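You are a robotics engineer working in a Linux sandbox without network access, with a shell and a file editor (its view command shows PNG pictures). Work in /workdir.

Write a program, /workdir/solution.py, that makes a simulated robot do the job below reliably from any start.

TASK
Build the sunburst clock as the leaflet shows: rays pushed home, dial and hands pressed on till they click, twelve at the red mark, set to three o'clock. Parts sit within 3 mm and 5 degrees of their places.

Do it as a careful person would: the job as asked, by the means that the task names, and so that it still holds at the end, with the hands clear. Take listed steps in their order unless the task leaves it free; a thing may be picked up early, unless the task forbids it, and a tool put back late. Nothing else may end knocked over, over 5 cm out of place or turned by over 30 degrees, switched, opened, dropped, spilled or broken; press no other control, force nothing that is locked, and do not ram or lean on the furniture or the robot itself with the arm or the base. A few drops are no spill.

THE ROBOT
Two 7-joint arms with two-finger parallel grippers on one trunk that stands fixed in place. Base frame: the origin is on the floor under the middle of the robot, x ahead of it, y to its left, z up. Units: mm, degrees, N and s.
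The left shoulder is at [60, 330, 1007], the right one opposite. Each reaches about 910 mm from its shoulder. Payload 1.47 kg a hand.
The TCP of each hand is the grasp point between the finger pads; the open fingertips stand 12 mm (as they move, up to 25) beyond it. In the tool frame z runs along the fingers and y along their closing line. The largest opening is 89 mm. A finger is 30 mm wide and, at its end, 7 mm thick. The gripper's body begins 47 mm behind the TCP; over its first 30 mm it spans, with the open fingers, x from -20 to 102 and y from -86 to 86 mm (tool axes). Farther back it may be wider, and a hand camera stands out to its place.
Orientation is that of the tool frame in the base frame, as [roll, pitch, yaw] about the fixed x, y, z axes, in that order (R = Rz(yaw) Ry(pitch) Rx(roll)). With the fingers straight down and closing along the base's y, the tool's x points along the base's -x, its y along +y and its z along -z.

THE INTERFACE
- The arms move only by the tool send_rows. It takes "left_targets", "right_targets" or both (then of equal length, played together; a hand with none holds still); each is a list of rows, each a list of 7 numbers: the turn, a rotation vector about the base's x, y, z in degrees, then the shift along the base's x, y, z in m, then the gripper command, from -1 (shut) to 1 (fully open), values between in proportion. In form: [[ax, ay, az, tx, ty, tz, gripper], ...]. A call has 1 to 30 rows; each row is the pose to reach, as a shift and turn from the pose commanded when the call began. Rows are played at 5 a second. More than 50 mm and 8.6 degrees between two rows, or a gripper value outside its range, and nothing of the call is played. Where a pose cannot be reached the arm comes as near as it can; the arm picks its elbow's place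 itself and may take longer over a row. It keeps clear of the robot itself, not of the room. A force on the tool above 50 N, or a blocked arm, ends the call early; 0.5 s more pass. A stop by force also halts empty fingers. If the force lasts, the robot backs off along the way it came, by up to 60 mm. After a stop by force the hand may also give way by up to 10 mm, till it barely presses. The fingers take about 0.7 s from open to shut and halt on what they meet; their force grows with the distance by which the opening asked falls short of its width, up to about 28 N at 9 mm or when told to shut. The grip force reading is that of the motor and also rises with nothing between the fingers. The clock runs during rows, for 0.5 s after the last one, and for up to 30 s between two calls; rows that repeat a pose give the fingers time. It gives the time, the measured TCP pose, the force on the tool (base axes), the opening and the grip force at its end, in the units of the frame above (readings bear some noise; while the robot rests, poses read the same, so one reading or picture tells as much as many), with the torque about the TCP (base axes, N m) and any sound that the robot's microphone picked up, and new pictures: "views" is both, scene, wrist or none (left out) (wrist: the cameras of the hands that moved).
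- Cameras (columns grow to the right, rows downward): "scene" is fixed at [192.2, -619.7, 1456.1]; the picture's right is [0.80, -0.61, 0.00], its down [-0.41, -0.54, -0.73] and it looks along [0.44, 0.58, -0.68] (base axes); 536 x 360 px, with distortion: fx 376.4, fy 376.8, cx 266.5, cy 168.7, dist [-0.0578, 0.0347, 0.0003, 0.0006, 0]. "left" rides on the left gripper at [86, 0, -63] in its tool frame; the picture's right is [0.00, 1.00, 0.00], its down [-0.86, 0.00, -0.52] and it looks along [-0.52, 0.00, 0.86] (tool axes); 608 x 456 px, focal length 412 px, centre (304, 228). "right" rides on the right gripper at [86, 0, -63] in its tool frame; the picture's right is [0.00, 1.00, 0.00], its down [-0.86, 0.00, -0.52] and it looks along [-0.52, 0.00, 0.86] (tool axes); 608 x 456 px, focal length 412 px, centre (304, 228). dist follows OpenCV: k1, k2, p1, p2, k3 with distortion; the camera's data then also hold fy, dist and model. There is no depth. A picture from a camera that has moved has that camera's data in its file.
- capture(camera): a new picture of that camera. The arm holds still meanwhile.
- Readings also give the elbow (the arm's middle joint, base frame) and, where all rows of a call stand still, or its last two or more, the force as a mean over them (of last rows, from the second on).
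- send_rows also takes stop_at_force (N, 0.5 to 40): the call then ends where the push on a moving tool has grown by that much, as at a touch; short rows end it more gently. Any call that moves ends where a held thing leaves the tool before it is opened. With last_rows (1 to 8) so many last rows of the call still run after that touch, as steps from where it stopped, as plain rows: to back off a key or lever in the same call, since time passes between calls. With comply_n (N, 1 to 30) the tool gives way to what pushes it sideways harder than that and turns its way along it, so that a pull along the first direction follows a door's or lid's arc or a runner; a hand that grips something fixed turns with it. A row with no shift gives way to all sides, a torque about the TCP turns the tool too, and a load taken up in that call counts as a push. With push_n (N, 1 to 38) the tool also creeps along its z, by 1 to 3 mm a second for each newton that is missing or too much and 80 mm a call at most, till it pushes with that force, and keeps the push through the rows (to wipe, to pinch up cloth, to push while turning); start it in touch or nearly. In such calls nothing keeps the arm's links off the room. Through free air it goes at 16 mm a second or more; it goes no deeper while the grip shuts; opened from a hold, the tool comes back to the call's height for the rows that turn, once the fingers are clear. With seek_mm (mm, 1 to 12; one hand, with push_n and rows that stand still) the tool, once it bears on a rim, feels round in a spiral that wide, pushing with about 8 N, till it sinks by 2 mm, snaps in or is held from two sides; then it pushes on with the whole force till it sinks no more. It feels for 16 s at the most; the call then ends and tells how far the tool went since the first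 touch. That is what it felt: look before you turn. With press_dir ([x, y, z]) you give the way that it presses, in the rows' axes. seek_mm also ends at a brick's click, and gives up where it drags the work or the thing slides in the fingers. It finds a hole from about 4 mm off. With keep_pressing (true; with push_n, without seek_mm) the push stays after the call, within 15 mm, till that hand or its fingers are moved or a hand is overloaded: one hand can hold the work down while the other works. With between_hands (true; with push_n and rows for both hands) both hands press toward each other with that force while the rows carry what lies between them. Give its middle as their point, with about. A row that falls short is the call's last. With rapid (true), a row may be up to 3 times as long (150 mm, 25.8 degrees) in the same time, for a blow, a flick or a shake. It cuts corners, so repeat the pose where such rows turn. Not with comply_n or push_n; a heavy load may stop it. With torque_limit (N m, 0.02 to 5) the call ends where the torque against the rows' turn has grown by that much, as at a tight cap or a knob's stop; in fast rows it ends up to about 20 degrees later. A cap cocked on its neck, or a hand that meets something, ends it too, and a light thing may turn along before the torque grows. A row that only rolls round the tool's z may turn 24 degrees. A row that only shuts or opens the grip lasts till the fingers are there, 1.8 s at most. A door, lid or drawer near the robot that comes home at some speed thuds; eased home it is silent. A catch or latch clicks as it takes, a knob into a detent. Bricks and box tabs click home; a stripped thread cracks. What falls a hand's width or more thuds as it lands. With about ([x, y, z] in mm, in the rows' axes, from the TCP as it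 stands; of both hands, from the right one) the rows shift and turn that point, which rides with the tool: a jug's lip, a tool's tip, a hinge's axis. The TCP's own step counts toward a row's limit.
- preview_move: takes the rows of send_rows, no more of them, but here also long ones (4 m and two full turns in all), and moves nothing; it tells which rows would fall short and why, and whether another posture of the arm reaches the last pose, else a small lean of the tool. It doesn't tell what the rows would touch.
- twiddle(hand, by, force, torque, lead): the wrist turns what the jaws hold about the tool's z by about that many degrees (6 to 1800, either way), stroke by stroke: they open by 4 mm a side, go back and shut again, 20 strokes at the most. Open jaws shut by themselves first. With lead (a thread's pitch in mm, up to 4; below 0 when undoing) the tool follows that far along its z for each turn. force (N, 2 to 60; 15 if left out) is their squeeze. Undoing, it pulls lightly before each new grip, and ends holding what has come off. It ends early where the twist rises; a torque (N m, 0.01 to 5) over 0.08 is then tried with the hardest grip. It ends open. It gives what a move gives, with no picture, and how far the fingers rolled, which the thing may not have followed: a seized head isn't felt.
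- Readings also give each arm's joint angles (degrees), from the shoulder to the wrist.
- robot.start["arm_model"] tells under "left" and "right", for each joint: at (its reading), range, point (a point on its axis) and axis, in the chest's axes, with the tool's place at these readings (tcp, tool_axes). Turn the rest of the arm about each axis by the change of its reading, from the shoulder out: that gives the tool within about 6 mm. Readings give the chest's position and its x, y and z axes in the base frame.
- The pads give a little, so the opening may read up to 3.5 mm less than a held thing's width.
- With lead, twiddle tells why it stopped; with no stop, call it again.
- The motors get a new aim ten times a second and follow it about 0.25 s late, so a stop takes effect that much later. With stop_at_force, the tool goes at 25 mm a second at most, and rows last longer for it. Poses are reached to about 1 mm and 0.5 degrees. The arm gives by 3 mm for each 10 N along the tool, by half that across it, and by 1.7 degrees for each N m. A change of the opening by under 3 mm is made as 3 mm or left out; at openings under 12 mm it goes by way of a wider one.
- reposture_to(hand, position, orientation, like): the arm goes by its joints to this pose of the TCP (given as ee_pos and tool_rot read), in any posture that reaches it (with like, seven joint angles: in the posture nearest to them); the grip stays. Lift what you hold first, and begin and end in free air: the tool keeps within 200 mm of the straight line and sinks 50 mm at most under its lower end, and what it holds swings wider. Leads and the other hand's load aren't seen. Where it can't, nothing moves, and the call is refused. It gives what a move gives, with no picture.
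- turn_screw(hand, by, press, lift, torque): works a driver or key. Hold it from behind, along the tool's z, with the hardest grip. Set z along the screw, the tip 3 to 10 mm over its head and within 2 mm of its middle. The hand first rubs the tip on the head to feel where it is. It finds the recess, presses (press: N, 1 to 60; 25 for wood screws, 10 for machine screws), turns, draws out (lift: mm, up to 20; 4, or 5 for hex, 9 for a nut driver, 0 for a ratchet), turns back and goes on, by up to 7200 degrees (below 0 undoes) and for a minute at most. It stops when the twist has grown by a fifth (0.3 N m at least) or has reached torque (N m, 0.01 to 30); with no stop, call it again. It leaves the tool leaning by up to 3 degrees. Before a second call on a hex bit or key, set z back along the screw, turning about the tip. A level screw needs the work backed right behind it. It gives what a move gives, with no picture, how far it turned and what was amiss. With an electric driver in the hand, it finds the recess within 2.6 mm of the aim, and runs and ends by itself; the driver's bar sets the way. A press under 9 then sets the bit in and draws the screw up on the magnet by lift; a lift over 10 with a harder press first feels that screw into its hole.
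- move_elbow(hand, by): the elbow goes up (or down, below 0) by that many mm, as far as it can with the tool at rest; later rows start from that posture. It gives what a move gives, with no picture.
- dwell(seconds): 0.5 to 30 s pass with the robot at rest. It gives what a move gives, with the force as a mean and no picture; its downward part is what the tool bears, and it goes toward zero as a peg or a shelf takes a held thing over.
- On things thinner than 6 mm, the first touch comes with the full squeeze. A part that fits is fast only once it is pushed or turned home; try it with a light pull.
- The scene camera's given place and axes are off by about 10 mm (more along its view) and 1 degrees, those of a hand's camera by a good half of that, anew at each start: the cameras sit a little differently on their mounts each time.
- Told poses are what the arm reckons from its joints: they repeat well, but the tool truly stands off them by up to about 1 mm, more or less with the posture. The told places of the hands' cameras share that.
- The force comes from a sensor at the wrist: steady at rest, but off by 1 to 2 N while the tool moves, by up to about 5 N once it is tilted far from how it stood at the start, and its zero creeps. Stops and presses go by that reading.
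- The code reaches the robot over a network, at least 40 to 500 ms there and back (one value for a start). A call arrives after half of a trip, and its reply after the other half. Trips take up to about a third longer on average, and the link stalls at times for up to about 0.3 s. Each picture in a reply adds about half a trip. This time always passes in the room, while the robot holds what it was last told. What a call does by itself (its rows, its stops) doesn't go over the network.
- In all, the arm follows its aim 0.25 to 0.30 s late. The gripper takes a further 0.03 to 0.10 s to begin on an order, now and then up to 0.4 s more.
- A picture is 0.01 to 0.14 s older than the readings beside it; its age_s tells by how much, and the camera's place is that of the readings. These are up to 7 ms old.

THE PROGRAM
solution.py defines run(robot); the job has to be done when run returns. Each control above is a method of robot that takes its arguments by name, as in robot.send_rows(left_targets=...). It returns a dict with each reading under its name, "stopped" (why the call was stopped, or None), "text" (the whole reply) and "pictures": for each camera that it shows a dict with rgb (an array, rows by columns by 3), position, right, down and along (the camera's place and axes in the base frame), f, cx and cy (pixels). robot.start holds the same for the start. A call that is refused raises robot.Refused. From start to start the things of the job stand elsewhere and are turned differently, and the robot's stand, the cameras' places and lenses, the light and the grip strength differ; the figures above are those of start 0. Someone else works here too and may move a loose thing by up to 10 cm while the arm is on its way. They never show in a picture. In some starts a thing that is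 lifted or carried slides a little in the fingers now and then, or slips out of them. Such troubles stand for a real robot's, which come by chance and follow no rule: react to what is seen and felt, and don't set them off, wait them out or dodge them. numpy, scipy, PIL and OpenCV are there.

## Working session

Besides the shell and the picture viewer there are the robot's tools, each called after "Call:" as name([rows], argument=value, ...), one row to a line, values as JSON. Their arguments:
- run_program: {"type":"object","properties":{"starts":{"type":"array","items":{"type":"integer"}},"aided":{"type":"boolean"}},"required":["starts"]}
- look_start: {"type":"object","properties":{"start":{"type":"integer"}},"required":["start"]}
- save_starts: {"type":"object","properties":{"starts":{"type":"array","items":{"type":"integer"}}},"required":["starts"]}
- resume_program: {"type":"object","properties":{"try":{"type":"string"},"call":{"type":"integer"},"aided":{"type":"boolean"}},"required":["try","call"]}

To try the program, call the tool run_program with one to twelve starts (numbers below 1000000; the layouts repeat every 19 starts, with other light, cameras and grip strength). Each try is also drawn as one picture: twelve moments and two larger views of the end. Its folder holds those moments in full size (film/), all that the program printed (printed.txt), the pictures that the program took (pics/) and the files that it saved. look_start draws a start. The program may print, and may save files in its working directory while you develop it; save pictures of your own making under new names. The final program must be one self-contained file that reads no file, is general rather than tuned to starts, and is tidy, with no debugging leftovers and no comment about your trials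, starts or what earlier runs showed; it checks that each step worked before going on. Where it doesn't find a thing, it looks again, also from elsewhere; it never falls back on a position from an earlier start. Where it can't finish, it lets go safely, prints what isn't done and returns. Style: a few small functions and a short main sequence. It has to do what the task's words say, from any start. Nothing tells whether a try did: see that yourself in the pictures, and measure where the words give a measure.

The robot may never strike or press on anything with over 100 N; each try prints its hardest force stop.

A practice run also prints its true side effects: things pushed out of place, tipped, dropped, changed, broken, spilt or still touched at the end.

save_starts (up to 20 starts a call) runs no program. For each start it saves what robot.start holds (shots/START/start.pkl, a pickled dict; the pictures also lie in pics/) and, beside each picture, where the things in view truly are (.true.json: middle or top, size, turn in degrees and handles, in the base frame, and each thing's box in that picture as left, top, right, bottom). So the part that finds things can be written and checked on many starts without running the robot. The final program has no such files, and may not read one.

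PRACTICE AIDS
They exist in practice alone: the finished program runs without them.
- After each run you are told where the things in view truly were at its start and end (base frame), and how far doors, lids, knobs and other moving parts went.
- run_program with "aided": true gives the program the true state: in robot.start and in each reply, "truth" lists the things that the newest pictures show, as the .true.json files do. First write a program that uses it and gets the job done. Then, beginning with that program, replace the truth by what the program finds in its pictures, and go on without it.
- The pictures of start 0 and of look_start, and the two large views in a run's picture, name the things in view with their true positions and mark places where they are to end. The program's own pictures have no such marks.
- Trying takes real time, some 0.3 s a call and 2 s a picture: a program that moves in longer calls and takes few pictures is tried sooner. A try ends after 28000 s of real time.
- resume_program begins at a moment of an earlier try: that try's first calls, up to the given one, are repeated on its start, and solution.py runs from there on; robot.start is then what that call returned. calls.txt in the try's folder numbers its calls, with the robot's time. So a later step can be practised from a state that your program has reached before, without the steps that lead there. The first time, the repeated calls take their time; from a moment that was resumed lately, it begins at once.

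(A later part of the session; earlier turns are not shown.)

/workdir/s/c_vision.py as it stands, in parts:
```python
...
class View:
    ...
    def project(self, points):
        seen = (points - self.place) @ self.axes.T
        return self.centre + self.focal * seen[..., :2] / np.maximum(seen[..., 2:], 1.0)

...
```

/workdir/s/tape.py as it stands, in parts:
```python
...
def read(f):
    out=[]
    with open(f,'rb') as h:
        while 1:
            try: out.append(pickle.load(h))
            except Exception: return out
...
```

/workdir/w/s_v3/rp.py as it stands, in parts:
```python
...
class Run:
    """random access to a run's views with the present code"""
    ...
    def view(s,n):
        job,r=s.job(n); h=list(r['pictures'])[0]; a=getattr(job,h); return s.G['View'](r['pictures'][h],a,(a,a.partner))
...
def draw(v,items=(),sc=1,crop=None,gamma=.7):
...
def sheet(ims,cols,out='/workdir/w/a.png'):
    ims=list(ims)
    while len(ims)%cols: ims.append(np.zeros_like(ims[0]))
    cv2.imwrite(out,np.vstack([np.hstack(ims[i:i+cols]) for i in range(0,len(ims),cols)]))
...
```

Call:
run_program(starts=[152,154,155,157,158,159,160,161,162,164,165,166], aided=true)

```text
start 152: the program ran to its end; ended at 1954 s after 1025 calls; force stops 0; side effects: none; picture: runs/041_start152/film.png
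truly, at the start (base frame, mm): clock drum middle [633.0, -76.0, 756.0], turned 108.0 degrees; walnut ray middle [556.0, 291.0, 752.0], turned -100.0 degrees; brass rod middle [540.0, -324.0, 750.0], turned -90.0 degrees; walnut ray middle [601.0, 283.0, 752.0], turned -100.0 degrees; brass rod middle [500.0, -346.0, 737.0], turned -85.0 degrees; walnut ray middle [646.0, 275.0, 752.0], turned -100.0 degrees; brass rod middle [610.0, -324.0, 750.0], turned -90.0 degrees; walnut ray middle [692.0, 267.0, 752.0], turned -100.0 degrees; brass rod middle [645.0, -324.0, 750.0], turned -90.0 degrees; walnut ray middle [737.0, 260.0, 752.0], turned -100.0 degrees; brass rod middle [680.0, -324.0, 750.0], turned -90.0 degrees; walnut ray middle [782.0, 252.0, 752.0], turned -100.0 degrees; brass rod middle [715.0, -324.0, 750.0], turned -90.0 degrees; clock dial middle [830.0, -400.0, 748.0], turned -66.0 degrees; short hour hand middle [633.0, 383.0, 742.0], turned -10.0 degrees; long minute hand middle [750.0, 363.0, 743.0], turned -100.0 degrees
truly, at the end (base frame, mm): clock drum middle [616.0, 4.0, 756.0], turned 166.0 degrees; walnut ray middle [641.0, 109.0, 738.0], turned 77.0 degrees; brass rod middle [707.0, -20.0, 740.0], turned -15.0 degrees; walnut ray middle [719.0, 31.0, 740.0], turned 14.0 degrees; brass rod middle [552.0, -65.0, 740.0], turned -132.0 degrees; walnut ray middle [692.0, -70.0, 739.0], turned -44.0 degrees; brass rod middle [525.0, 27.0, 740.0], turned 166.0 degrees; walnut ray middle [589.0, -99.0, 739.0], turned -105.0 degrees; brass rod middle [592.0, 95.0, 740.0], turned 103.0 degrees; walnut ray middle [514.0, -25.0, 740.0], turned -164.0 degrees; brass rod middle [684.0, 71.0, 740.0], turned 43.0 degrees; walnut ray middle [541.0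, 79.0, 738.0], turned 134.0 degrees; brass rod middle [644.0, -87.0, 740.0], turned -72.0 degrees; clock dial middle [616.0, 4.0, 761.0], turned 166.0 degrees; short hour hand middle [601.0, 8.0, 773.0], turned 164.0 degrees; long minute hand middle [610.0, -20.0, 782.0], turned 165.0 degrees
Trying again: the fingers missed the walnut ray
The clock is built.
calls 1025 cpu 143

start 154: the program ran to its end; ended at 2252 s after 1088 calls; force stops 0; side effects: none; picture: runs/041_start154/film.png
truly, at the start (base frame, mm): clock drum middle [703.0, -131.0, 756.0], turned -18.0 degrees; walnut ray middle [569.0, 234.0, 752.0], turned -91.0 degrees; brass rod middle [546.0, -368.0, 750.0], turned -95.0 degrees; walnut ray middle [615.0, 233.0, 752.0], turned -91.0 degrees; brass rod middle [581.0, -371.0, 750.0], turned -95.0 degrees; walnut ray middle [661.0, 232.0, 752.0], turned -91.0 degrees; brass rod middle [616.0, -374.0, 750.0], turned -95.0 degrees; walnut ray middle [707.0, 232.0, 752.0], turned -91.0 degrees; brass rod middle [650.0, -377.0, 750.0], turned -95.0 degrees; walnut ray middle [753.0, 231.0, 752.0], turned -91.0 degrees; brass rod middle [685.0, -380.0, 750.0], turned -95.0 degrees; walnut ray middle [799.0, 230.0, 752.0], turned -91.0 degrees; brass rod middle [720.0, -383.0, 750.0], turned -95.0 degrees; clock dial middle [865.0, -437.0, 750.0], turned 175.0 degrees; short hour hand middle [632.0, 337.0, 742.0], turned -1.0 degrees; long minute hand middle [751.0, 335.0, 743.0], turned -91.0 degrees
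truly, at the end (base frame, mm): clock drum middle [625.0, -40.0, 756.0], turned -17.0 degrees; walnut ray middle [655.0, 62.0, 739.0], turned 74.0 degrees; brass rod middle [715.0, -67.0, 740.0], turned -16.0 degrees; walnut ray middle [729.0, -16.0, 740.0], turned 13.0 degrees; brass rod middle [556.0, -104.0, 740.0], turned -137.0 degrees; walnut ray middle [698.0, -119.0, 738.0], turned -48.0 degrees; brass rod middle [534.0, -14.0, 740.0], turned 165.0 degrees; walnut ray middle [595.0, -143.0, 738.0], turned -106.0 degrees; brass rod middle [604.0, 52.0, 740.0], turned 103.0 degrees; walnut ray middle [521.0, -65.0, 740.0], turned -166.0 degrees; brass rod middle [695.0, 23.0, 740.0], turned 41.0 degrees; walnut ray middle [552.0, 37.0, 739.0], turned 133.0 degrees; brass rod middle [646.0, -132.0, 740.0], turned -77.0 degrees; clock dial middle [625.0, -40.0, 761.0], turned -17.0 degrees; short hour hand middle [640.0, -44.0, 773.0], turned -17.0 degrees; long minute hand middle [632.0, -16.0, 782.0], turned -16.0 degrees
The clock is built.
calls 1088 cpu 151

start 155: the program ran to its end; ended at 1782 s after 956 calls; force stops 0; side effects: none; picture: runs/041_start155/film.png
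truly, at the start (base frame, mm): clock drum middle [708.0, -60.0, 756.0], turned -171.0 degrees; walnut ray middle [613.0, 214.0, 752.0], turned -93.0 degrees; brass rod middle [590.0, -424.0, 750.0], turned -90.0 degrees; walnut ray middle [659.0, 212.0, 752.0], turned -93.0 degrees; brass rod middle [625.0, -424.0, 750.0], turned -90.0 degrees; walnut ray middle [705.0, 209.0, 752.0], turned -93.0 degrees; brass rod middle [660.0, -424.0, 750.0], turned -90.0 degrees; walnut ray middle [751.0, 207.0, 752.0], turned -93.0 degrees; brass rod middle [605.0, -543.0, 737.0], turned -161.0 degrees; walnut ray middle [797.0, 205.0, 752.0], turned -93.0 degrees; brass rod middle [551.0, -376.0, 737.0], turned 85.0 degrees; walnut ray middle [843.0, 202.0, 752.0], turned -93.0 degrees; brass rod middle [726.0, -536.0, 737.0], turned -2.0 degrees; clock dial middle [885.0, -453.0, 755.0], turned 108.0 degrees; short hour hand middle [679.0, 315.0, 742.0], turned -3.0 degrees; long minute hand middle [798.0, 309.0, 743.0], turned -93.0 degrees
truly, at the end (base frame, mm): clock drum middle [663.0, -51.0, 756.0], turned -148.0 degrees; walnut ray middle [713.0, 43.0, 740.0], turned 62.0 degrees; brass rod middle [583.0, -101.0, 740.0], turned -147.0 degrees; walnut ray middle [770.0, -45.0, 738.0], turned 3.0 degrees; brass rod middle [660.0, 44.0, 740.0], turned 91.0 degrees; walnut ray middle [720.0, -141.0, 739.0], turned -58.0 degrees; brass rod middle [742.0, 1.0, 740.0], turned 34.0 degrees; walnut ray middle [613.0, -144.0, 740.0], turned -118.0 degrees; brass rod middle [579.0, -7.0, 740.0], turned 153.0 degrees; walnut ray middle [556.0, -54.0, 738.0], turned -179.0 degrees; brass rod middle [747.0, -94.0, 740.0], turned -26.0 degrees; walnut ray middle [606.0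, 39.0, 738.0], turned 122.0 degrees; brass rod middle [668.0, -145.0, 740.0], turned -85.0 degrees; clock dial middle [663.0, -51.0, 761.0], turned -148.0 degrees; short hour hand middle [649.0, -59.0, 773.0], turned -148.0 degrees; long minute hand middle [676.0, -71.0, 782.0], turned -148.0 degrees
Trying again: the left hand did not get where it was sent
The clock is built.
calls 956 cpu 138

start 157: the program ran to its end; ended at 1853 s after 984 calls; force stops 0; side effects: none; picture: runs/041_start157/film.png
truly, at the start (base frame, mm): clock drum middle [723.0, -159.0, 756.0], turned 117.0 degrees; walnut ray middle [560.0, 228.0, 752.0], turned -99.0 degrees; brass rod middle [541.0, -400.0, 750.0], turned -96.0 degrees; walnut ray middle [605.0, 220.0, 752.0], turned -99.0 degrees; brass rod middle [576.0, -404.0, 750.0], turned -96.0 degrees; walnut ray middle [651.0, 213.0, 752.0], turned -99.0 degrees; brass rod middle [611.0, -408.0, 750.0], turned -96.0 degrees; walnut ray middle [696.0, 205.0, 752.0], turned -99.0 degrees; brass rod middle [645.0, -412.0, 750.0], turned -96.0 degrees; walnut ray middle [742.0, 198.0, 752.0], turned -99.0 degrees; brass rod middle [595.0, -510.0, 737.0], turned 163.0 degrees; walnut ray middle [787.0, 190.0, 752.0], turned -99.0 degrees; brass rod middle [715.0, -420.0, 750.0], turned -96.0 degrees; clock dial middle [830.0, -503.0, 749.0], turned 2.0 degrees; short hour hand middle [637.0, 320.0, 742.0], turned -9.0 degrees; long minute hand middle [754.0, 301.0, 743.0], turned -99.0 degrees
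truly, at the end (base frame, mm): clock drum middle [620.0, -58.0, 756.0], turned 162.0 degrees; walnut ray middle [651.0, 44.0, 738.0], turned 73.0 degrees; brass rod middle [710.0, -88.0, 740.0], turned -18.0 degrees; walnut ray middle [724.0, -37.0, 740.0], turned 11.0 degrees; brass rod middle [550.0, -122.0, 740.0], turned -137.0 degrees; walnut ray middle [690.0, -138.0, 739.0], turned -49.0 degrees; brass rod middle [600.0, 34.0, 740.0], turned 102.0 degrees; walnut ray middle [587.0, -159.0, 739.0], turned -108.0 degrees; brass rod middle [690.0, 4.0, 740.0], turned 41.0 degrees; walnut ray middle [516.0, -81.0, 740.0], turned -167.0 degrees; brass rod middle [530.0, -29.0, 740.0], turned 162.0 degrees; walnut ray middle [549.0, 22.0, 738.0], turned 131.0 degrees; brass rod middle [641.0, -151.0, 740.0], turned -76.0 degrees; clock dial middle [620.0, -58.0, 761.0], turned 162.0 degrees; short hour hand middle [605.0, -53.0, 773.0], turned 162.0 degrees; long minute hand middle [612.0, -82.0, 782.0], turned 163.0 degrees
The clock is built.
calls 984 cpu 133

start 158: the program ran to its end; ended at 2368 s after 1001 calls; force stops 0; side effects: none; picture: runs/041_start158/film.png
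truly, at the start (base frame, mm): clock drum middle [687.0, -113.0, 756.0], turned -2.0 degrees; walnut ray middle [567.0, 282.0, 752.0], turned -95.0 degrees; brass rod middle [535.0, -376.0, 750.0], turned -86.0 degrees; walnut ray middle [613.0, 278.0, 752.0], turned -95.0 degrees; brass rod middle [570.0, -373.0, 750.0], turned -86.0 degrees; walnut ray middle [659.0, 275.0, 752.0], turned -95.0 degrees; brass rod middle [604.0, -370.0, 750.0], turned -86.0 degrees; walnut ray middle [705.0, 271.0, 752.0], turned -95.0 degrees; brass rod middle [639.0, -368.0, 750.0], turned -86.0 degrees; walnut ray middle [751.0, 267.0, 752.0], turned -95.0 degrees; brass rod middle [674.0, -365.0, 750.0], turned -86.0 degrees; walnut ray middle [796.0, 263.0, 752.0], turned -95.0 degrees; brass rod middle [709.0, -363.0, 750.0], turned -86.0 degrees; clock dial middle [859.0, -400.0, 750.0], turned -62.0 degrees; short hour hand middle [636.0, 381.0, 742.0], turned -5.0 degrees; long minute hand middle [755.0, 371.0, 743.0], turned -95.0 degrees
truly, at the end (base frame, mm): clock drum middle [624.0, 1.0, 756.0], turned 46.0 degrees; walnut ray middle [651.0, 104.0, 740.0], turned 75.0 degrees; brass rod middle [716.0, -24.0, 740.0], turned -16.0 degrees; walnut ray middle [728.0, 29.0, 738.0], turned 14.0 degrees; brass rod middle [559.0, -68.0, 740.0], turned -132.0 degrees; walnut ray middle [702.0, -72.0, 738.0], turned -43.0 degrees; brass rod middle [533.0, 23.0, 740.0], turned 167.0 degrees; walnut ray middle [598.0, -102.0, 740.0], turned -105.0 degrees; brass rod middle [600.0, 92.0, 740.0], turned 104.0 degrees; walnut ray middle [523.0, -28.0, 739.0], turned -164.0 degrees; brass rod middle [691.0, 68.0, 740.0], turned 44.0 degrees; walnut ray middle [548.0, 75.0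, 739.0], turned 136.0 degrees; brass rod middle [650.0, -90.0, 740.0], turned -75.0 degrees; clock dial middle [624.0, 1.0, 761.0], turned 46.0 degrees; short hour hand middle [635.0, 12.0, 773.0], turned 46.0 degrees; long minute hand middle [607.0, 18.0, 782.0], turned 46.0 degrees
The clock is built.
calls 1001 cpu 145

start 159: the program ran to its end; ended at 1948 s after 956 calls; force stops 0; side effects: none; picture: runs/041_start159/film.png
truly, at the start (base frame, mm): clock drum middle [688.0, 72.0, 756.0], turned -153.0 degrees; walnut ray middle [566.0, 344.0, 752.0], turned -95.0 degrees; brass rod middle [537.0, -282.0, 750.0], turned -92.0 degrees; walnut ray middle [612.0, 340.0, 752.0], turned -95.0 degrees; brass rod middle [572.0, -283.0, 750.0], turned -92.0 degrees; walnut ray middle [658.0, 335.0, 752.0], turned -95.0 degrees; brass rod middle [607.0, -284.0, 750.0], turned -92.0 degrees; walnut ray middle [704.0, 331.0, 752.0], turned -95.0 degrees; brass rod middle [642.0, -285.0, 750.0], turned -92.0 degrees; walnut ray middle [749.0, 326.0, 752.0], turned -95.0 degrees; brass rod middle [677.0, -286.0, 750.0], turned -92.0 degrees; walnut ray middle [795.0, 322.0, 752.0], turned -95.0 degrees; brass rod middle [712.0, -287.0, 750.0], turned -92.0 degrees; clock dial middle [856.0, -291.0, 751.0], turned 98.0 degrees; short hour hand middle [636.0, 442.0, 742.0], turned -5.0 degrees; long minute hand middle [755.0, 430.0, 743.0], turned -95.0 degrees
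truly, at the end (base frame, mm): clock drum middle [621.0, -1.0, 756.0], turned -136.0 degrees; walnut ray middle [650.0, 101.0, 740.0], turned 73.0 degrees; brass rod middle [712.0, -27.0, 740.0], turned -16.0 degrees; walnut ray middle [723.0, 25.0, 738.0], turned 14.0 degrees; brass rod middle [553.0, -67.0, 740.0], turned -135.0 degrees; walnut ray middle [695.0, -77.0, 739.0], turned -45.0 degrees; brass rod middle [530.0, 26.0, 740.0], turned 162.0 degrees; walnut ray middle [591.0, -104.0, 740.0], turned -106.0 degrees; brass rod middle [599.0, 90.0, 740.0], turned 102.0 degrees; walnut ray middle [517.0, -26.0, 738.0], turned -167.0 degrees; brass rod middle [689.0, 65.0, 740.0], turned 44.0 degrees; walnut ray middle [545.0, 74.0, 738.0], turned 135.0 degrees; brass rod middle [646.0, -93.0, 740.0], turned -73.0 degrees; clock dial middle [621.0, -1.0, 761.0], turned -136.0 degrees; short hour hand middle [609.0, -12.0, 773.0], turned -136.0 degrees; long minute hand middle [638.0, -19.0, 782.0], turned -136.0 degrees
The clock is built.
calls 956 cpu 131

start 160: the program ran to its end; ended at 1739 s after 922 calls; force stops 0; side effects: none; picture: runs/041_start160/film.png
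truly, at the start (base frame, mm): clock drum middle [617.0, 5.0, 756.0], turned 51.0 degrees; walnut ray middle [570.0, 320.0, 752.0], turned -92.0 degrees; brass rod middle [540.0, -270.0, 750.0], turned -91.0 degrees; walnut ray middle [616.0, 319.0, 752.0], turned -92.0 degrees; brass rod middle [575.0, -271.0, 750.0], turned -91.0 degrees; walnut ray middle [662.0, 317.0, 752.0], turned -92.0 degrees; brass rod middle [629.0, -367.0, 743.0], turned 77.0 degrees; walnut ray middle [708.0, 315.0, 752.0], turned -92.0 degrees; brass rod middle [672.0, -148.0, 737.0], turned -177.0 degrees; walnut ray middle [754.0, 314.0, 752.0], turned -92.0 degrees; brass rod middle [865.0, -169.0, 737.0], turned -24.0 degrees; walnut ray middle [800.0, 312.0, 752.0], turned -92.0 degrees; brass rod middle [715.0, -274.0, 750.0], turned -91.0 degrees; clock dial middle [829.0, -347.0, 749.0], turned -144.0 degrees; short hour hand middle [634.0, 422.0, 742.0], turned -2.0 degrees; long minute hand middle [753.0, 418.0, 743.0], turned -92.0 degrees
truly, at the end (base frame, mm): clock drum middle [612.0, 42.0, 756.0], turned 32.0 degrees; walnut ray middle [662.0, 136.0, 740.0], turned 61.0 degrees; brass rod middle [532.0, -8.0, 740.0], turned -148.0 degrees; walnut ray middle [718.0, 45.0, 738.0], turned 1.0 degrees; brass rod middle [529.0, 88.0, 740.0], turned 150.0 degrees; walnut ray middle [669.0, -48.0, 738.0], turned -57.0 degrees; brass rod middle [608.0, 136.0, 740.0], turned 92.0 degrees; walnut ray middle [561.0, -51.0, 740.0], turned -119.0 degrees; brass rod middle [696.0, -2.0, 740.0], turned -28.0 degrees; walnut ray middle [506.0, 39.0, 738.0], turned -179.0 degrees; brass rod middle [616.0, -52.0, 740.0], turned -87.0 degrees; walnut ray middle [555.0, 132.0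, 739.0], turned 122.0 degrees; brass rod middle [692.0, 93.0, 740.0], turned 32.0 degrees; clock dial middle [612.0, 42.0, 761.0], turned 32.0 degrees; short hour hand middle [625.0, 50.0, 773.0], turned 32.0 degrees; long minute hand middle [599.0, 63.0, 782.0], turned 31.0 degrees
The clock is built.
calls 922 cpu 129

start 161: the program ran to its end; ended at 2215 s after 970 calls; force stops 0; side effects: none; picture: runs/041_start161/film.png
truly, at the start (base frame, mm): clock drum middle [726.0, -106.0, 756.0], turned -71.0 degrees; walnut ray middle [610.0, 181.0, 752.0], turned -94.0 degrees; brass rod middle [583.0, -466.0, 750.0], turned -96.0 degrees; walnut ray middle [656.0, 177.0, 752.0], turned -94.0 degrees; brass rod middle [618.0, -470.0, 750.0], turned -96.0 degrees; walnut ray middle [702.0, 174.0, 752.0], turned -94.0 degrees; brass rod middle [686.0, -391.0, 737.0], turned 164.0 degrees; walnut ray middle [748.0, 170.0, 752.0], turned -94.0 degrees; brass rod middle [687.0, -477.0, 750.0], turned -96.0 degrees; walnut ray middle [794.0, 167.0, 752.0], turned -94.0 degrees; brass rod middle [722.0, -481.0, 750.0], turned -96.0 degrees; walnut ray middle [839.0, 163.0, 752.0], turned -94.0 degrees; brass rod middle [757.0, -485.0, 750.0], turned -96.0 degrees; clock dial middle [890.0, -547.0, 751.0], turned 70.0 degrees; short hour hand middle [678.0, 280.0, 742.0], turned -4.0 degrees; long minute hand middle [797.0, 271.0, 743.0], turned -94.0 degrees
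truly, at the end (base frame, mm): clock drum middle [658.0, -62.0, 756.0], turned -91.0 degrees; walnut ray middle [713.0, 29.0, 739.0], turned 59.0 degrees; brass rod middle [575.0, -107.0, 740.0], turned -152.0 degrees; walnut ray middle [765.0, -65.0, 739.0], turned -2.0 degrees; brass rod middle [578.0, -13.0, 740.0], turned 148.0 degrees; walnut ray middle [708.0, -156.0, 740.0], turned -63.0 degrees; brass rod middle [739.0, -111.0, 740.0], turned -31.0 degrees; walnut ray middle [602.0, -153.0, 738.0], turned -122.0 degrees; brass rod middle [660.0, 32.0, 740.0], turned 88.0 degrees; walnut ray middle [552.0, -61.0, 738.0], turned 180.0 degrees; brass rod middle [741.0, -16.0, 740.0], turned 28.0 degrees; walnut ray middle [607.0, 31.0, 740.0], turned 118.0 degrees; brass rod middle [655.0, -156.0, 740.0], turned -93.0 degrees; clock dial middle [658.0, -61.0, 762.0], turned 92.0 degrees; short hour hand middle [678.0, 280.0, 742.0], turned -4.0 degrees; long minute hand middle [797.0, 271.0, 743.0], turned -94.0 degrees
Trying again: the right hand did not get where it was sent
Trying again: the right hand did not get where it was sent
Trying again: the right hand did not get where it was sent
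Trying again: the right hand did not get where it was sent
Trying again: the right hand did not get where it was sent
Trying again: the right hand did not get where it was sent
Not done: dial, hour hand, minute hand, last check
calls 970 cpu 134

start 162: the program ran to its end; ended at 2246 s after 1074 calls; force stops 0; side effects: none; picture: runs/041_start162/film.png
truly, at the start (base frame, mm): clock drum middle [624.0, -48.0, 756.0], turned -153.0 degrees; walnut ray middle [569.0, 304.0, 752.0], turned -88.0 degrees; brass rod middle [486.0, -339.0, 737.0], turned -94.0 degrees; walnut ray middle [615.0, 305.0, 752.0], turned -88.0 degrees; brass rod middle [564.0, -316.0, 750.0], turned -84.0 degrees; walnut ray middle [661.0, 307.0, 752.0], turned -88.0 degrees; brass rod middle [599.0, -312.0, 750.0], turned -84.0 degrees; walnut ray middle [707.0, 309.0, 752.0], turned -88.0 degrees; brass rod middle [633.0, -309.0, 750.0], turned -84.0 degrees; walnut ray middle [753.0, 310.0, 752.0], turned -88.0 degrees; brass rod middle [668.0, -305.0, 750.0], turned -84.0 degrees; walnut ray middle [799.0, 312.0, 752.0], turned -88.0 degrees; brass rod middle [734.0, -185.0, 737.0], turned -1.0 degrees; clock dial middle [845.0, -324.0, 752.0], turned 157.0 degrees; short hour hand middle [626.0, 410.0, 742.0], turned 2.0 degrees; long minute hand middle [745.0, 414.0, 743.0], turned -88.0 degrees
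truly, at the end (base frame, mm): clock drum middle [620.0, -5.0, 756.0], turned -135.0 degrees; walnut ray middle [648.0, 97.0, 740.0], turned 75.0 degrees; brass rod middle [552.0, -72.0, 740.0], turned -136.0 degrees; walnut ray middle [722.0, 22.0, 738.0], turned 15.0 degrees; brass rod middle [529.0, 20.0, 740.0], turned 164.0 degrees; walnut ray middle [694.0, -81.0, 739.0], turned -46.0 degrees; brass rod middle [597.0, 87.0, 740.0], turned 103.0 degrees; walnut ray middle [592.0, -107.0, 740.0], turned -106.0 degrees; brass rod middle [688.0, 62.0, 740.0], turned 45.0 degrees; walnut ray middle [517.0, -31.0, 738.0], turned -167.0 degrees; brass rod middle [645.0, -96.0, 740.0], turned -73.0 degrees; walnut ray middle [544.0, 71.0, 738.0], turned 135.0 degrees; brass rod middle [712.0, -29.0, 740.0], turned -13.0 degrees; clock dial middle [620.0, -5.0, 761.0], turned -135.0 degrees; short hour hand middle [609.0, -16.0, 773.0], turned -135.0 degrees; long minute hand middle [639.0, -36.0, 763.0], turned 151.0 degrees
Trying again: the minute hand is not where it was
Trying again: the minute hand is not where it was
Trying again: the minute hand is not where it was
Trying again: the minute hand is not where it was
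Trying again: the minute hand is not where it was
Trying again: the minute hand is not where it was
Not done: minute hand, last check
calls 1074 cpu 150

start 164: the program ran to its end; ended at 2199 s after 1082 calls; force stops 0; side effects: none; picture: runs/041_start164/film.png
truly, at the start (base frame, mm): clock drum middle [688.0, -102.0, 756.0], turned -126.0 degrees; walnut ray middle [571.0, 244.0, 752.0], turned -91.0 degrees; brass rod middle [535.0, -363.0, 750.0], turned -90.0 degrees; walnut ray middle [617.0, 244.0, 752.0], turned -91.0 degrees; brass rod middle [570.0, -364.0, 750.0], turned -90.0 degrees; walnut ray middle [663.0, 243.0, 752.0], turned -91.0 degrees; brass rod middle [605.0, -364.0, 750.0], turned -90.0 degrees; walnut ray middle [709.0, 242.0, 752.0], turned -91.0 degrees; brass rod middle [640.0, -364.0, 750.0], turned -90.0 degrees; walnut ray middle [755.0, 242.0, 752.0], turned -91.0 degrees; brass rod middle [675.0, -364.0, 750.0], turned -90.0 degrees; walnut ray middle [801.0, 241.0, 752.0], turned -91.0 degrees; brass rod middle [710.0, -364.0, 750.0], turned -90.0 degrees; clock dial middle [839.0, -393.0, 753.0], turned -142.0 degrees; short hour hand middle [632.0, 347.0, 742.0], turned -1.0 degrees; long minute hand middle [751.0, 346.0, 743.0], turned -91.0 degrees
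truly, at the end (base frame, mm): clock drum middle [620.0, -31.0, 756.0], turned -137.0 degrees; walnut ray middle [652.0, 70.0, 740.0], turned 72.0 degrees; brass rod middle [711.0, -58.0, 740.0], turned -16.0 degrees; walnut ray middle [724.0, -7.0, 738.0], turned 13.0 degrees; brass rod middle [552.0, -97.0, 740.0], turned -135.0 degrees; walnut ray middle [694.0, -108.0, 739.0], turned -45.0 degrees; brass rod middle [599.0, 61.0, 740.0], turned 102.0 degrees; walnut ray middle [589.0, -133.0, 740.0], turned -107.0 degrees; brass rod middle [689.0, 34.0, 740.0], turned 43.0 degrees; walnut ray middle [516.0, -55.0, 738.0], turned -168.0 degrees; brass rod middle [530.0, -4.0, 740.0], turned 163.0 degrees; walnut ray middle [547.0, 46.0, 738.0], turned 133.0 degrees; brass rod middle [643.0, -123.0, 740.0], turned -75.0 degrees; clock dial middle [620.0, -31.0, 761.0], turned -137.0 degrees; short hour hand middle [609.0, -42.0, 773.0], turned -137.0 degrees; long minute hand middle [664.0, 201.0, 743.0], turned -98.0 degrees
Trying again: the fingers met something on the way to the minute hand
Trying again: the fingers met something on the way to the minute hand
Trying again: the fingers met something on the way to the minute hand
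Trying again: the fingers met something on the way to the minute hand
Trying again: the fingers met something on the way to the minute hand
Trying again: the fingers met something on the way to the minute hand
Not done: minute hand, last check
calls 1082 cpu 183

start 165: the program ran to its end; ended at 1958 s after 1033 calls; force stops 0; side effects: none; picture: runs/041_start165/film.png
truly, at the start (base frame, mm): clock drum middle [694.0, 3.0, 756.0], turned 150.0 degrees; walnut ray middle [559.0, 293.0, 752.0], turned -103.0 degrees; brass rod middle [547.0, -497.0, 737.0], turned 12.0 degrees; walnut ray middle [604.0, 283.0, 752.0], turned -103.0 degrees; brass rod middle [558.0, -371.0, 750.0], turned -85.0 degrees; walnut ray middle [649.0, 273.0, 752.0], turned -103.0 degrees; brass rod middle [593.0, -368.0, 750.0], turned -85.0 degrees; walnut ray middle [694.0, 263.0, 752.0], turned -103.0 degrees; brass rod middle [628.0, -365.0, 750.0], turned -85.0 degrees; walnut ray middle [739.0, 252.0, 752.0], turned -103.0 degrees; brass rod middle [663.0, -362.0, 750.0], turned -85.0 degrees; walnut ray middle [784.0, 242.0, 752.0], turned -103.0 degrees; brass rod middle [698.0, -359.0, 750.0], turned -85.0 degrees; clock dial middle [839.0, -426.0, 747.0], turned -44.0 degrees; short hour hand middle [642.0, 381.0, 742.0], turned -13.0 degrees; long minute hand middle [758.0, 355.0, 743.0], turned -103.0 degrees
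truly, at the end (base frame, mm): clock drum middle [624.0, 1.0, 756.0], turned 164.0 degrees; walnut ray middle [651.0, 104.0, 738.0], turned 75.0 degrees; brass rod middle [715.0, -25.0, 740.0], turned -17.0 degrees; walnut ray middle [727.0, 26.0, 740.0], turned 13.0 degrees; brass rod middle [556.0, -66.0, 740.0], turned -135.0 degrees; walnut ray middle [697.0, -76.0, 738.0], turned -47.0 degrees; brass rod middle [533.0, 26.0, 740.0], turned 164.0 degrees; walnut ray middle [595.0, -101.0, 739.0], turned -106.0 degrees; brass rod middle [601.0, 93.0, 740.0], turned 104.0 degrees; walnut ray middle [520.0, -24.0, 740.0], turned -167.0 degrees; brass rod middle [692.0, 66.0, 740.0], turned 43.0 degrees; walnut ray middle [550.0, 78.0, 738.0], turned 133.0 degrees; brass rod middle [648.0, -91.0, 740.0], turned -75.0 degrees; clock dial middle [624.0, 1.0, 761.0], turned 164.0 degrees; short hour hand middle [609.0, 6.0, 773.0], turned 164.0 degrees; long minute hand middle [617.0, -22.0, 782.0], turned 163.0 degrees
The clock is built.
calls 1033 cpu 135

start 166: the program ran to its end; ended at 1829 s after 997 calls; force stops 0; side effects: none; picture: runs/041_start166/film.png
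truly, at the start (base frame, mm): clock drum middle [621.0, -141.0, 756.0], turned 61.0 degrees; walnut ray middle [565.0, 234.0, 752.0], turned -90.0 degrees; brass rod middle [540.0, -374.0, 750.0], turned -90.0 degrees; walnut ray middle [611.0, 234.0, 752.0], turned -90.0 degrees; brass rod middle [505.0, -365.0, 737.0], turned -89.0 degrees; walnut ray middle [657.0, 234.0, 752.0], turned -90.0 degrees; brass rod middle [610.0, -374.0, 750.0], turned -90.0 degrees; walnut ray middle [703.0, 234.0, 752.0], turned -90.0 degrees; brass rod middle [645.0, -374.0, 750.0], turned -90.0 degrees; walnut ray middle [749.0, 234.0, 752.0], turned -90.0 degrees; brass rod middle [680.0, -374.0, 750.0], turned -90.0 degrees; walnut ray middle [795.0, 234.0, 752.0], turned -90.0 degrees; brass rod middle [608.0, -286.0, 737.0], turned 176.0 degrees; clock dial middle [808.0, -401.0, 755.0], turned 54.0 degrees; short hour hand middle [626.0, 338.0, 742.0], turned 0.0 degrees; long minute hand middle [745.0, 338.0, 743.0], turned -90.0 degrees
truly, at the end (base frame, mm): clock drum middle [622.0, -42.0, 756.0], turned 103.0 degrees; walnut ray middle [655.0, 60.0, 738.0], turned 72.0 degrees; brass rod middle [600.0, 50.0, 740.0], turned 104.0 degrees; walnut ray middle [726.0, -17.0, 738.0], turned 14.0 degrees; brass rod middle [554.0, -107.0, 740.0], turned -137.0 degrees; walnut ray middle [696.0, -118.0, 740.0], turned -45.0 degrees; brass rod middle [691.0, 23.0, 740.0], turned 43.0 degrees; walnut ray middle [591.0, -144.0, 738.0], turned -108.0 degrees; brass rod middle [532.0, -15.0, 740.0], turned 164.0 degrees; walnut ray middle [519.0, -66.0, 739.0], turned -167.0 degrees; brass rod middle [644.0, -134.0, 740.0], turned -76.0 degrees; walnut ray middle [550.0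, 36.0, 740.0], turned 132.0 degrees; brass rod middle [713.0, -70.0, 740.0], turned -18.0 degrees; clock dial middle [622.0, -42.0, 761.0], turned 103.0 degrees; short hour hand middle [619.0, -27.0, 773.0], turned 103.0 degrees; long minute hand middle [599.0, -48.0, 782.0], turned 104.0 degrees
Trying again: the fingers missed the walnut ray
The clock is built.
calls 997 cpu 147
```

```bash
cd /workdir && sed -n '/fit_dial/,$p' runs/041_start161/log.txt | cut -c1-200 | head -34; echo ------; sed -n '/fit_hand  minute/,$p' runs/041_start162/log.txt | cut -c1-170 | head -50; echo -----;  sed -n '/fit_hand  minute/,$p' runs/041_start164/log.txt | cut -c1-170 | head -44
```

```text
882 fit_dial 
  884 find drum  <[657.4 -62.1 752.3] h-1.0 t[-0.  0.] s0.94> err [-1.6  0.9 -1.7] 0.0
    884 see drum <[657.4 -62.1 753.3] h-1.0 t[-0.  0.] s0.93> moved [ 0.  0. -0.] err [-1.6  0.9 -0.7] 0.0
  888 find dial  <[ 888.9 -546.   750.1] h159.9 t[0.7 2.8] s0.91> err [ 1.4 -0.5  2.1] -0.1
    890 see dial <[ 889.  -546.2  749.1] h159.8 t[1.2 5.6] s0.90> moved [-0.2  0.1 -1.1] err [ 1.2 -0.4  1.1] -0.2
  892 close_on right dial gap 20.4 off [-0.4  0.7 -0.3] tilt [  2.9 -45.4] j [-19  77   8  44  29  19 -46]
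893 put_on  right dial <[-15.6   0.   25.9] h-147.0 t[ -0.3 -51. ] s0.00>
    896 see dial <[657.3 -62.5 807.8] h-177.6 t[-0.2 -0.3] s0.77> moved [-0.2 -0.4  0.3] err [ 0.7 -0.6  0.8] 0.4
    898 see dial <[657.4 -62.  788.5] h-177.6 t[ 0.5 -0. ] s0.77> moved [-0.  -0.   0.3] err [0.6 0.  1.5] 0.4
    901 force [-0.2  0.3 -1.2] tcp [648.  -66.8 815. ] | other [ 0.6 -0.5 -0.4] [589.5 450.  949.2]
    903 force [ 0.8 -0.8 -1.5] tcp [648.2 -65.9 792.7] | other [ 0.4 -0.5 -0.5] [589.5 450.  949.2]
906 fit_dial 
  908 find dial  <[657.1 -60.9 756.1] h-178.1 t[0.4 0. ] s0.91> err [ 0.9 -0.1 -2.9] -0.1
    908 see dial <[657.1 -60.9 757.3] h-178.1 t[ 0. -0.] s0.92> moved [-0.  -0.  -0.1] err [ 0.9 -0.1 -1.7] -0.1
908 set_right  right dial <[657.1 -60.9 757.3] h-178.1 t[ 0. -0.] s0.92>
    909 !   
Trying again: the right hand did not get where it was sent
912 fit_dial 
  914 find dial  <[657.1 -60.7 756.3] h-178.1 t[ 0.2 -0.2] s0.91> err [ 0.9 -0.3 -2.7] -0.1
    914 see dial <[657.1 -60.7 757.3] h-178.1 t[ 0. -0.] s0.91> moved [-0.  -0.  -0.1] err [ 0.9 -0.3 -1.7] -0.1
914 set_right  right dial <[657.1 -60.7 757.3] h-178.1 t[ 0. -0.] s0.91>
    915 !   
Trying again: the right hand did not get where it was sent
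918 fit_dial 
  920 find dial  <[657.1 -60.9 756.1] h-178.1 t[ 0.2 -0. ] s0.91> err [ 0.9 -0.2 -2.9] -0.1
    920 see dial <[657.1 -60.9 757.3] h-178.1 t[ 0. -0.] s0.91> moved [-0.   0.  -0.1] err [ 0.9 -0.2 -1.7] -0.1
920 set_right  right dial <[657.1 -60.9 757.3] h-178.1 t[ 0. -0.] s0.91>
    921 !   
Trying again: the right hand did not get where it was sent
924 fit_dial 
  926 find dial  <[657.5 -60.9 756.3] h-178.2 t[ 0.3 -0. ] s0.90> err [ 0.5 -0.1 -2.7] -0.2
    926 see dial <[657.5 -60.9 757.3] h-178.2 t[ 0. -0.] s0.91> moved [-0. -0. -0.] err [ 0.5 -0.1 -1.7] -0.2
926 set_right  right dial <[657.5 -60.9 757.3] h-178.2 t[ 0. -0.] s0.91>
    927 !   
------
945 fit_hand  minute hand
  947 find dial  <[619.7  -5.4 754.4] h-45.4 t[ 0.6 -0.1] s0.89> err [ 0.1 -0.5 -3.6] -0.4
    947 see dial <[619.7  -5.3 757.4] h-45.4 t[ 0. -0.] s0.90> moved [-0.   0.1 -0.1] err [ 0.1 -0.4 -0.6] -0.4
  953 find minute hand  <[719.  411.5 736.9] h2.5 t[-0.4  0.3] s0.87> err [-1.5 -1.6 -1.1] 0.5
    955 see minute hand <[715.  412.2 734.4] h2.1 t[-0.8  6.6] s0.63> moved [-4.   0.9 -2.5] err [-5.5 -0.7 -3.6] 0.1
  957 close_on left minute hand gap 13.9 off [0.9 0.5 2.8] tilt [-0.6  6.7] j [-7 60  0 59  0 68 -5]
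958 put_on  left minute hand <[-0.6  0.  29.3] h0.2 t[-0.2  0. ] s0.00> <[619.7  -5.3 757.4] h-45.4 t[ 0. -0.] s0.90>
    961 see minute hand <[618.8  -5.2 806.8] h-42.7 t[0.4 0.6] s0.75> moved [-0.2 -0.3  0.3] err [-3.8 -0.2 -6.2] -0.7
    961 see dial <[618.6  -4.9 757.2] h-45.3 t[-0. -0.] s0.89> moved [-1.1 -0.5 -0.2] err [-1.  -1.  -0.8] -0.3
    963 see minute hand <[619.   -4.7 786.6] h-45.6 t[0.8 0.7] s0.70> moved [-0.7  0.3  0.6] err [-4.7 -0.5 -6.4] -0.6
    963 see dial <[618.8  -4.8 757. ] h-45.3 t[-0. -0.] s0.92> moved [ 0.   0.2 -0.2] err [-1.  -0.7 -1. ] -0.3
    966 force [1.  0.  0.9] tcp [619.2  -5.3 814.5] | other [0.5 0.1 1.1] [ 589.8 -450.1  950.2]
    968 force [0.4 0.5 3.7] tcp [619.2  -5.5 808.5] | other [0.7 0.2 1.4] [ 589.7 -450.1  950.2]
    971 force [0.9 0.3 1. ] tcp [620.6  -5.1 814.1] | other [ 0.3 -0.1  1.4] [ 589.7 -450.2  950.2]
    973 force [0.3 0.7 3.3] tcp [620.6  -5.2 808.6] | other [ 0.4 -0.2  1.3] [ 589.7 -450.1  950.2]
    978 force [0.6 0.3 0.9] tcp [620.   -4.7 814.8] | other [ 0.4 -0.1  1.3] [ 589.8 -450.1  950.2]
    980 force [1.1 0.  2. ] tcp [620.   -4.9 808.4] | other [ 0.4 -0.2  1.1] [ 589.7 -450.1  950.2]
981 press  left 18
    982 force [0.4 0.3 3.5] tcp [620.   -4.9 808.4] | other [0.2 0.  1.1] [ 589.7 -450.1  950.2]
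    983 pr [-0.7  1.5  8.6] [620.   -4.9 808.4] 13.9
    984 pr [ 0.3  0.4 10.2] [620.1  -5.  807.8] 13.9
    985 pr [ 0.1  0.  13.9] [620.5  -5.  807.3] 13.9
    986 pr [ 4.4 -2.2 12.7] [621.3  -5.5 804.3] 13.6
    987 pr [ 1.3  0.5 17.3] [621.3  -5.5 804.2] 13.6
    988 pr [-0.7  0.6 21.1] [621.3  -5.6 803.9] 13.6
    989 pr [ 0.9  0.3 20.5] [621.   -5.6 803.6] 13.6
    990 pr [ 2.3  0.1 18.9] [621.1  -5.3 800.7] 13.3
    991 pr [0.1 0.4 3.3] [621.4  -5.6 800.8] 13.3
993 fit_hand  minute hand
  996 find dial  <[619.5  -5.9 755.6] h-45.2 t[ 0.3 -0.1] s0.90> err [ 0.3 -1.  -2.4] -0.2
    996 see dial <[619.5  -6.  757.4] h-45.2 t[-0. -0.] s0.91> moved [ 0.  -0.  -0.1] err [ 0.4 -1.  -0.6] -0.2
    998 see dial <[619.7  -5.6 757.1] h-45.2 t[-0. -0.] s0.93> moved [-0.1  0.4 -0.4] err [ 0.3 -0.7 -0.9] -0.2
    998 see minute hand <[619.2  -5.3 776. ] h-27.9 t[ 0. -0.] s0.67> moved [-0.2  0.  -0. ] err [-4.7 -1.1  5. ] 2.1
998 set_right  right minute hand <[619.2  -5.3 776. ] h-27.9 t[ 0. -0.] s0.67>
  1001 close_on right minute hand gap 13.9 off [ 0.3  0.1 -0.5] tilt [0.1 0. ] j [ 16  47  19  79 -17  57  67]
1004 fit_hand  minute hand
  1006 find dial  <[619.7  -6.  755.9] h-45.3 t[ 0.2 -0.2] s0.91> err [ 0.5 -0.9 -2.1] -0.3
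    1006 see dial <[619.7  -6.1 757.4] h-45.2 t[-0. -0.] s0.91> moved [ 0.  -0.  -0.1] err [ 0.6 -1.  -0.6] -0.2
    1008 see dial <[619.8  -5.4 757.1] h-45.2 t[-0. -0.] s0.93> moved [-0.5  0.5 -0.4] err [ 0.1 -0.4 -0.9] -0.2
    1008 see minute hand <[619.4  -4.9 776. ] h-42.6 t[-0. -0.] s0.66> moved [-0.3 -0.1 -0. ] err [-4.3 -0.3  5. ] -0.6
1008 set_right  right minute hand <[619.4  -4.9 776. ] h-42.6 t[-0. -0.] s0.66>
  1011 close_on right minute hand gap 13.9 off [ 0.2 -0.4 -0. ] tilt [-0.3 -0. ] j [ 16  47  20  78 -18  58  82]
1012 press  right 18
    1013 force [ 0.1 -0.4  1.1] tcp [619.6  -5.2 802.3] | other [0.7 0.2 0.8] [589.7 450.3 949.6]
    1014 pr [1.  0.2 4.3] [619.5  -5.3 802.2] 13.9
    1015 pr [-2.3 -1.9 10.4] [619.5  -5.3 802.2] 13.9
    1016 pr [ 0.  -0.8 12.8] [619.4  -5.3 802.2] 13.9
    1017 pr [ 0.2 -0.5 15.7] [619.4  -5.4 802.1] 13.9
    1018 pr [-1.2 -1.4 19.1] [619.4  -5.4 802.1] 13.9
    1019 pr [ 0.  -0.6  1.3] [618.9  -6.  802.1] 13.9
-----
944 fit_hand  minute hand
  946 find dial  <[620.3 -31.6 755.2] h-47.2 t[ 0.1 -0.2] s0.92> err [ 0.6 -0.2 -2.8] -0.2
    946 see dial <[620.3 -31.6 758. ] h-47.2 t[-0. -0.] s0.92> moved [ 0.  -0.  -0.1] err [ 0.7 -0.2 -0. ] -0.2
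  954 find minute hand  <[727.  346.3 737.5] h-1.0 t[0.1 0.3] s0.87> err [ 0.5 -0.1 -0.5] 0.0
    956 see minute hand <[726.1 346.  739.9] h-0.8 t[0.5 1.7] s0.72> moved [-0.9 -0.3  2.4] err [-0.4 -0.4  1.9] 0.2
  958 close_on left minute hand gap 14.0 off [-0.   0.6  0.1] tilt [0.4 1.8] j [-4 54  4 68 -4 59  0]
959 put_on  left minute hand <[ 0.1  0.  26.5] h-0.2 t[0.1 0.1] s0.00> <[620.3 -31.6 758. ] h-47.2 t[-0. -0.] s0.92>
    960 ! stopped in row 7 (left hand): the held thing left the tool; the commanded p  
Trying again: stopped in row 7 (left hand): the held thing left the tool; the commanded pose is now the measured one
    961 force [ 0.4  0.  -0.3] tcp [669.4 141.4 829.8] | other [-0.1 -0.2 -1.8] [ 589.8 -450.2  950.1]
965 fit_hand  minute hand
  967 find dial  <[620.1 -31.6 755.1] h-47.3 t[ 0.1 -0.1] s0.91> err [ 0.5 -0.3 -2.9] -0.3
    967 see dial <[620.1 -31.7 758. ] h-47.3 t[-0. -0.] s0.92> moved [ 0.  -0.  -0.1] err [ 0.6 -0.4 -0. ] -0.3
  971 find minute hand  <[639.5 204.7 737.5] h-8.5 t[0.1 0.2] s0.88> err [-0.3  0.3 -0.5] -0.5
    973 see minute hand <[637.5 204.5 738. ] h-8.3 t[0.3 2.9] s0.71> moved [-1.9 -0.5  0.4] err [-2.3 -0.2 -0. ] -0.3
    974 ! stopped in row 11 (left hand): the force on the tool changed by as much as   
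Trying again: the fingers met something on the way to the minute hand
977 fit_hand  minute hand
  979 find dial  <[620.  -31.4 755.1] h-47.2 t[ 0.1 -0.1] s0.91> err [ 0.3 -0.3 -2.9] -0.2
    979 see dial <[620.  -31.5 758. ] h-47.2 t[-0. -0.] s0.92> moved [ 0.  -0.  -0.1] err [ 0.3 -0.3 -0. ] -0.2
  985 find minute hand  <[639.4 204.5 737.5] h-8.7 t[0.2 0.2] s0.88> err [-0.3  0.1 -0.5] -0.7
    987 see minute hand <[638.2 204.5 738.6] h-8.4 t[0.3 1. ] s0.70> moved [-1.2 -0.2  1.1] err [-1.5 -0.1  0.6] -0.4
    988 ! stopped in row 11 (left hand): the force on the tool changed by as much as   
Trying again: the fingers met something on the way to the minute hand
991 fit_hand  minute hand
  993 find dial  <[620.1 -31.4 755. ] h-47.2 t[ 0.1 -0.2] s0.91> err [ 0.3 -0.2 -3. ] -0.2
    993 see dial <[620.1 -31.4 758. ] h-47.2 t[-0. -0.] s0.92> moved [ 0.  -0.  -0.1] err [ 0.4 -0.2 -0. ] -0.2
  997 find minute hand  <[639.4 204.5 737.5] h-8.7 t[0.2 0.2] s0.88> err [-0.4  0.1 -0.5] -0.7
    999 see minute hand <[638.4 204.7 739.4] h-8.5 t[0.6 1. ] s0.71> moved [-1.1 -0.   1.9] err [-1.4  0.1  1.4] -0.5
    1000 ! stopped in row 12 (left hand): the force on the tool changed by as much as   
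Trying again: the fingers met something on the way to the minute hand
1003 fit_hand  minute hand
  1005 find dial  <[620.1 -31.6 755.2] h-47.2 t[ 0.2 -0.1] s0.91> err [ 0.5 -0.3 -2.8] -0.2
    1005 see dial <[620.1 -31.6 758. ] h-47.2 t[-0. -0.] s0.91> moved [ 0.  -0.  -0.1] err [ 0.5 -0.4 -0. ] -0.2
  1009 find minute hand  <[639.5 204.7 737.4] h-8.7 t[0.2 0.3] s0.89> err [-0.3  0.2 -0.6] -0.7
    1011 see minute hand <[637.4 204.9 738. ] h-8.6 t[0.5 2.2] s0.69> moved [-2.  -0.1  0.6] err [-2.3  0.1  0. ] -0.6
    1012 ! stopped in row 11 (left hand): the force on the tool changed by as much as   
Trying again: the fingers met something on the way to the minute hand
1015 fit_hand  minute hand
  1017 find dial  <[619.8 -31.8 755.3] h-47.2 t[ 0.1 -0.1] s0.91> err [ 0.5 -0.7 -2.7] -0.2
    1017 see dial <[619.8 -31.8 758. ] h-47.2 t[-0. -0.] s0.92> moved [ 0.  -0.  -0.1] err [ 0.5 -0.7 -0. ] -0.2
  1021 find minute hand  <[639.6 204.5 737.4] h-8.6 t[0.1 0.3] s0.88> err [-0.2  0.  -0.6] -0.6
    1023 see minute hand <[638.4 204.6 739. ] h-8.4 t[0.5 0.9] s0.69> moved [-1.2 -0.   1.5] err [-1.3 -0.   1. ] -0.4
    1024 ! stopped in row 12 (left hand): the force on the tool changed by as much as   
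```

```bash
cd /workdir/s && cat > t38.py <<'E'
from rp import *
ims=[]
R=Run('041_start162'); G=R.G
for n in (953,955,961,963,998):
    v=R.view(n); ts=[p for k,p in map(G['tpose'],R.T.truth) if k is G['MINUTE']]
    ims.append(draw(v,[(G['MINUTE'],ts[0])],sc=3,crop=(400,400)))
    if n in (955,963): ims.append(cv2.getRectSubPix(draw(v,sc=3),(400,400),tuple(map(float,(v.project(ts[0]([15,0,4]))+.5)*3))))
R=Run('041_start164'); G=R.G
v=R.view(971); ims.append(draw(v,sc=1)[28:428,104:504])
sheet(ims,4)
E
OMP_NUM_THREADS=1 timeout 300 python t38.py; python - <<'E'
import tape,numpy as np
np.set_printoptions(precision=1,suppress=True,linewidth=200)
t=tape.read('/workdir/runs/041_start161/tape.pkl')
for n in range(905,912):
    r=t[n][2]; k=t[n][1]
    print(n,t[n][0],len(k.get('right_targets',[])),np.array(r['right_ee_pos']),np.array(r['right_tool_rot']),np.array(r['right_joint angles']),r['stopped'])
print(t[909][2]['text'][-700:])
E
```

```text
905 send_rows 1 [647.9 -65.5 788.5] [179.7 -50.7  24.2] [ -9.5  54.4  48.  117.2  34.1 -42.3 -57.5] None
906 send_rows 3 [647.3 -67.1 856.8] [-179.5  -50.7   23.7] [ -9.9  41.1  48.8 119.7  43.8 -34.3 -58.4] None
907 send_rows 6 [ 616.8  -61.2 1025.9] [-179.8  -30.6    0.2] [  13.4   46.7   49.5   52.7  122.2  -73.  -126.5] None
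908 send_rows 1 [ 617.   -61.5 1025.3] [-179.9  -30.6    0.2] [  13.4   46.8   49.5   52.6  122.1  -73.1 -126.4] None
909 send_rows 12 [626.1 -62.1 971.4] [-173.   -21.7  -18.3] [  20.8   63.3   54.9   26.7  116.7  -82.9 -120.7] None
910 send_rows 0 [626.1 -61.9 971.8] [-173.   -21.8  -18.2] [  20.8   63.3   54.9   26.8  116.8  -82.8 -120.7] None
911 send_rows 1 [626.1 -61.9 971.7] [-173.   -21.8  -18.2] [  20.8   63.3   54.9   26.8  116.8  -82.8 -120.7] None
.1
left_joint angles: [6.9, 15.9, -22.1, 101.1, 6.6, 64.3, -109.0]
left_elbow: [187.7, 334.1, 1275.9]
right_ee_pos: [626.1, -62.1, 971.4]
right_tool_rot: [-173.0, -21.7, -18.3]
right_wrist_force: [-0.1, 0.2, -0.4]
right_wrist_torque: [-0.05, -0.03, -0.01]
right_finger_gap: 42.5
right_finger_force: 0.1
right_joint angles: [20.8, 63.3, 54.9, 26.7, 116.7, -82.9, -120.7]
right_elbow: [302.1, -192.0, 1111.9]
right hand out of reach, approached as far as the arm can: row 4 (row 4: the arm is stretched; short by 15.0 mm and 5.0 degrees)
right joints allow a turn about the tool's z of: [300.0, -60.0]
chest position: [-0.2, -0.0, 1007.0]
chest axes: [[1.0, 0.0, 0.0], [0.0, 1.0, 0.0], [0.0, 0.0, 1.0]]
```

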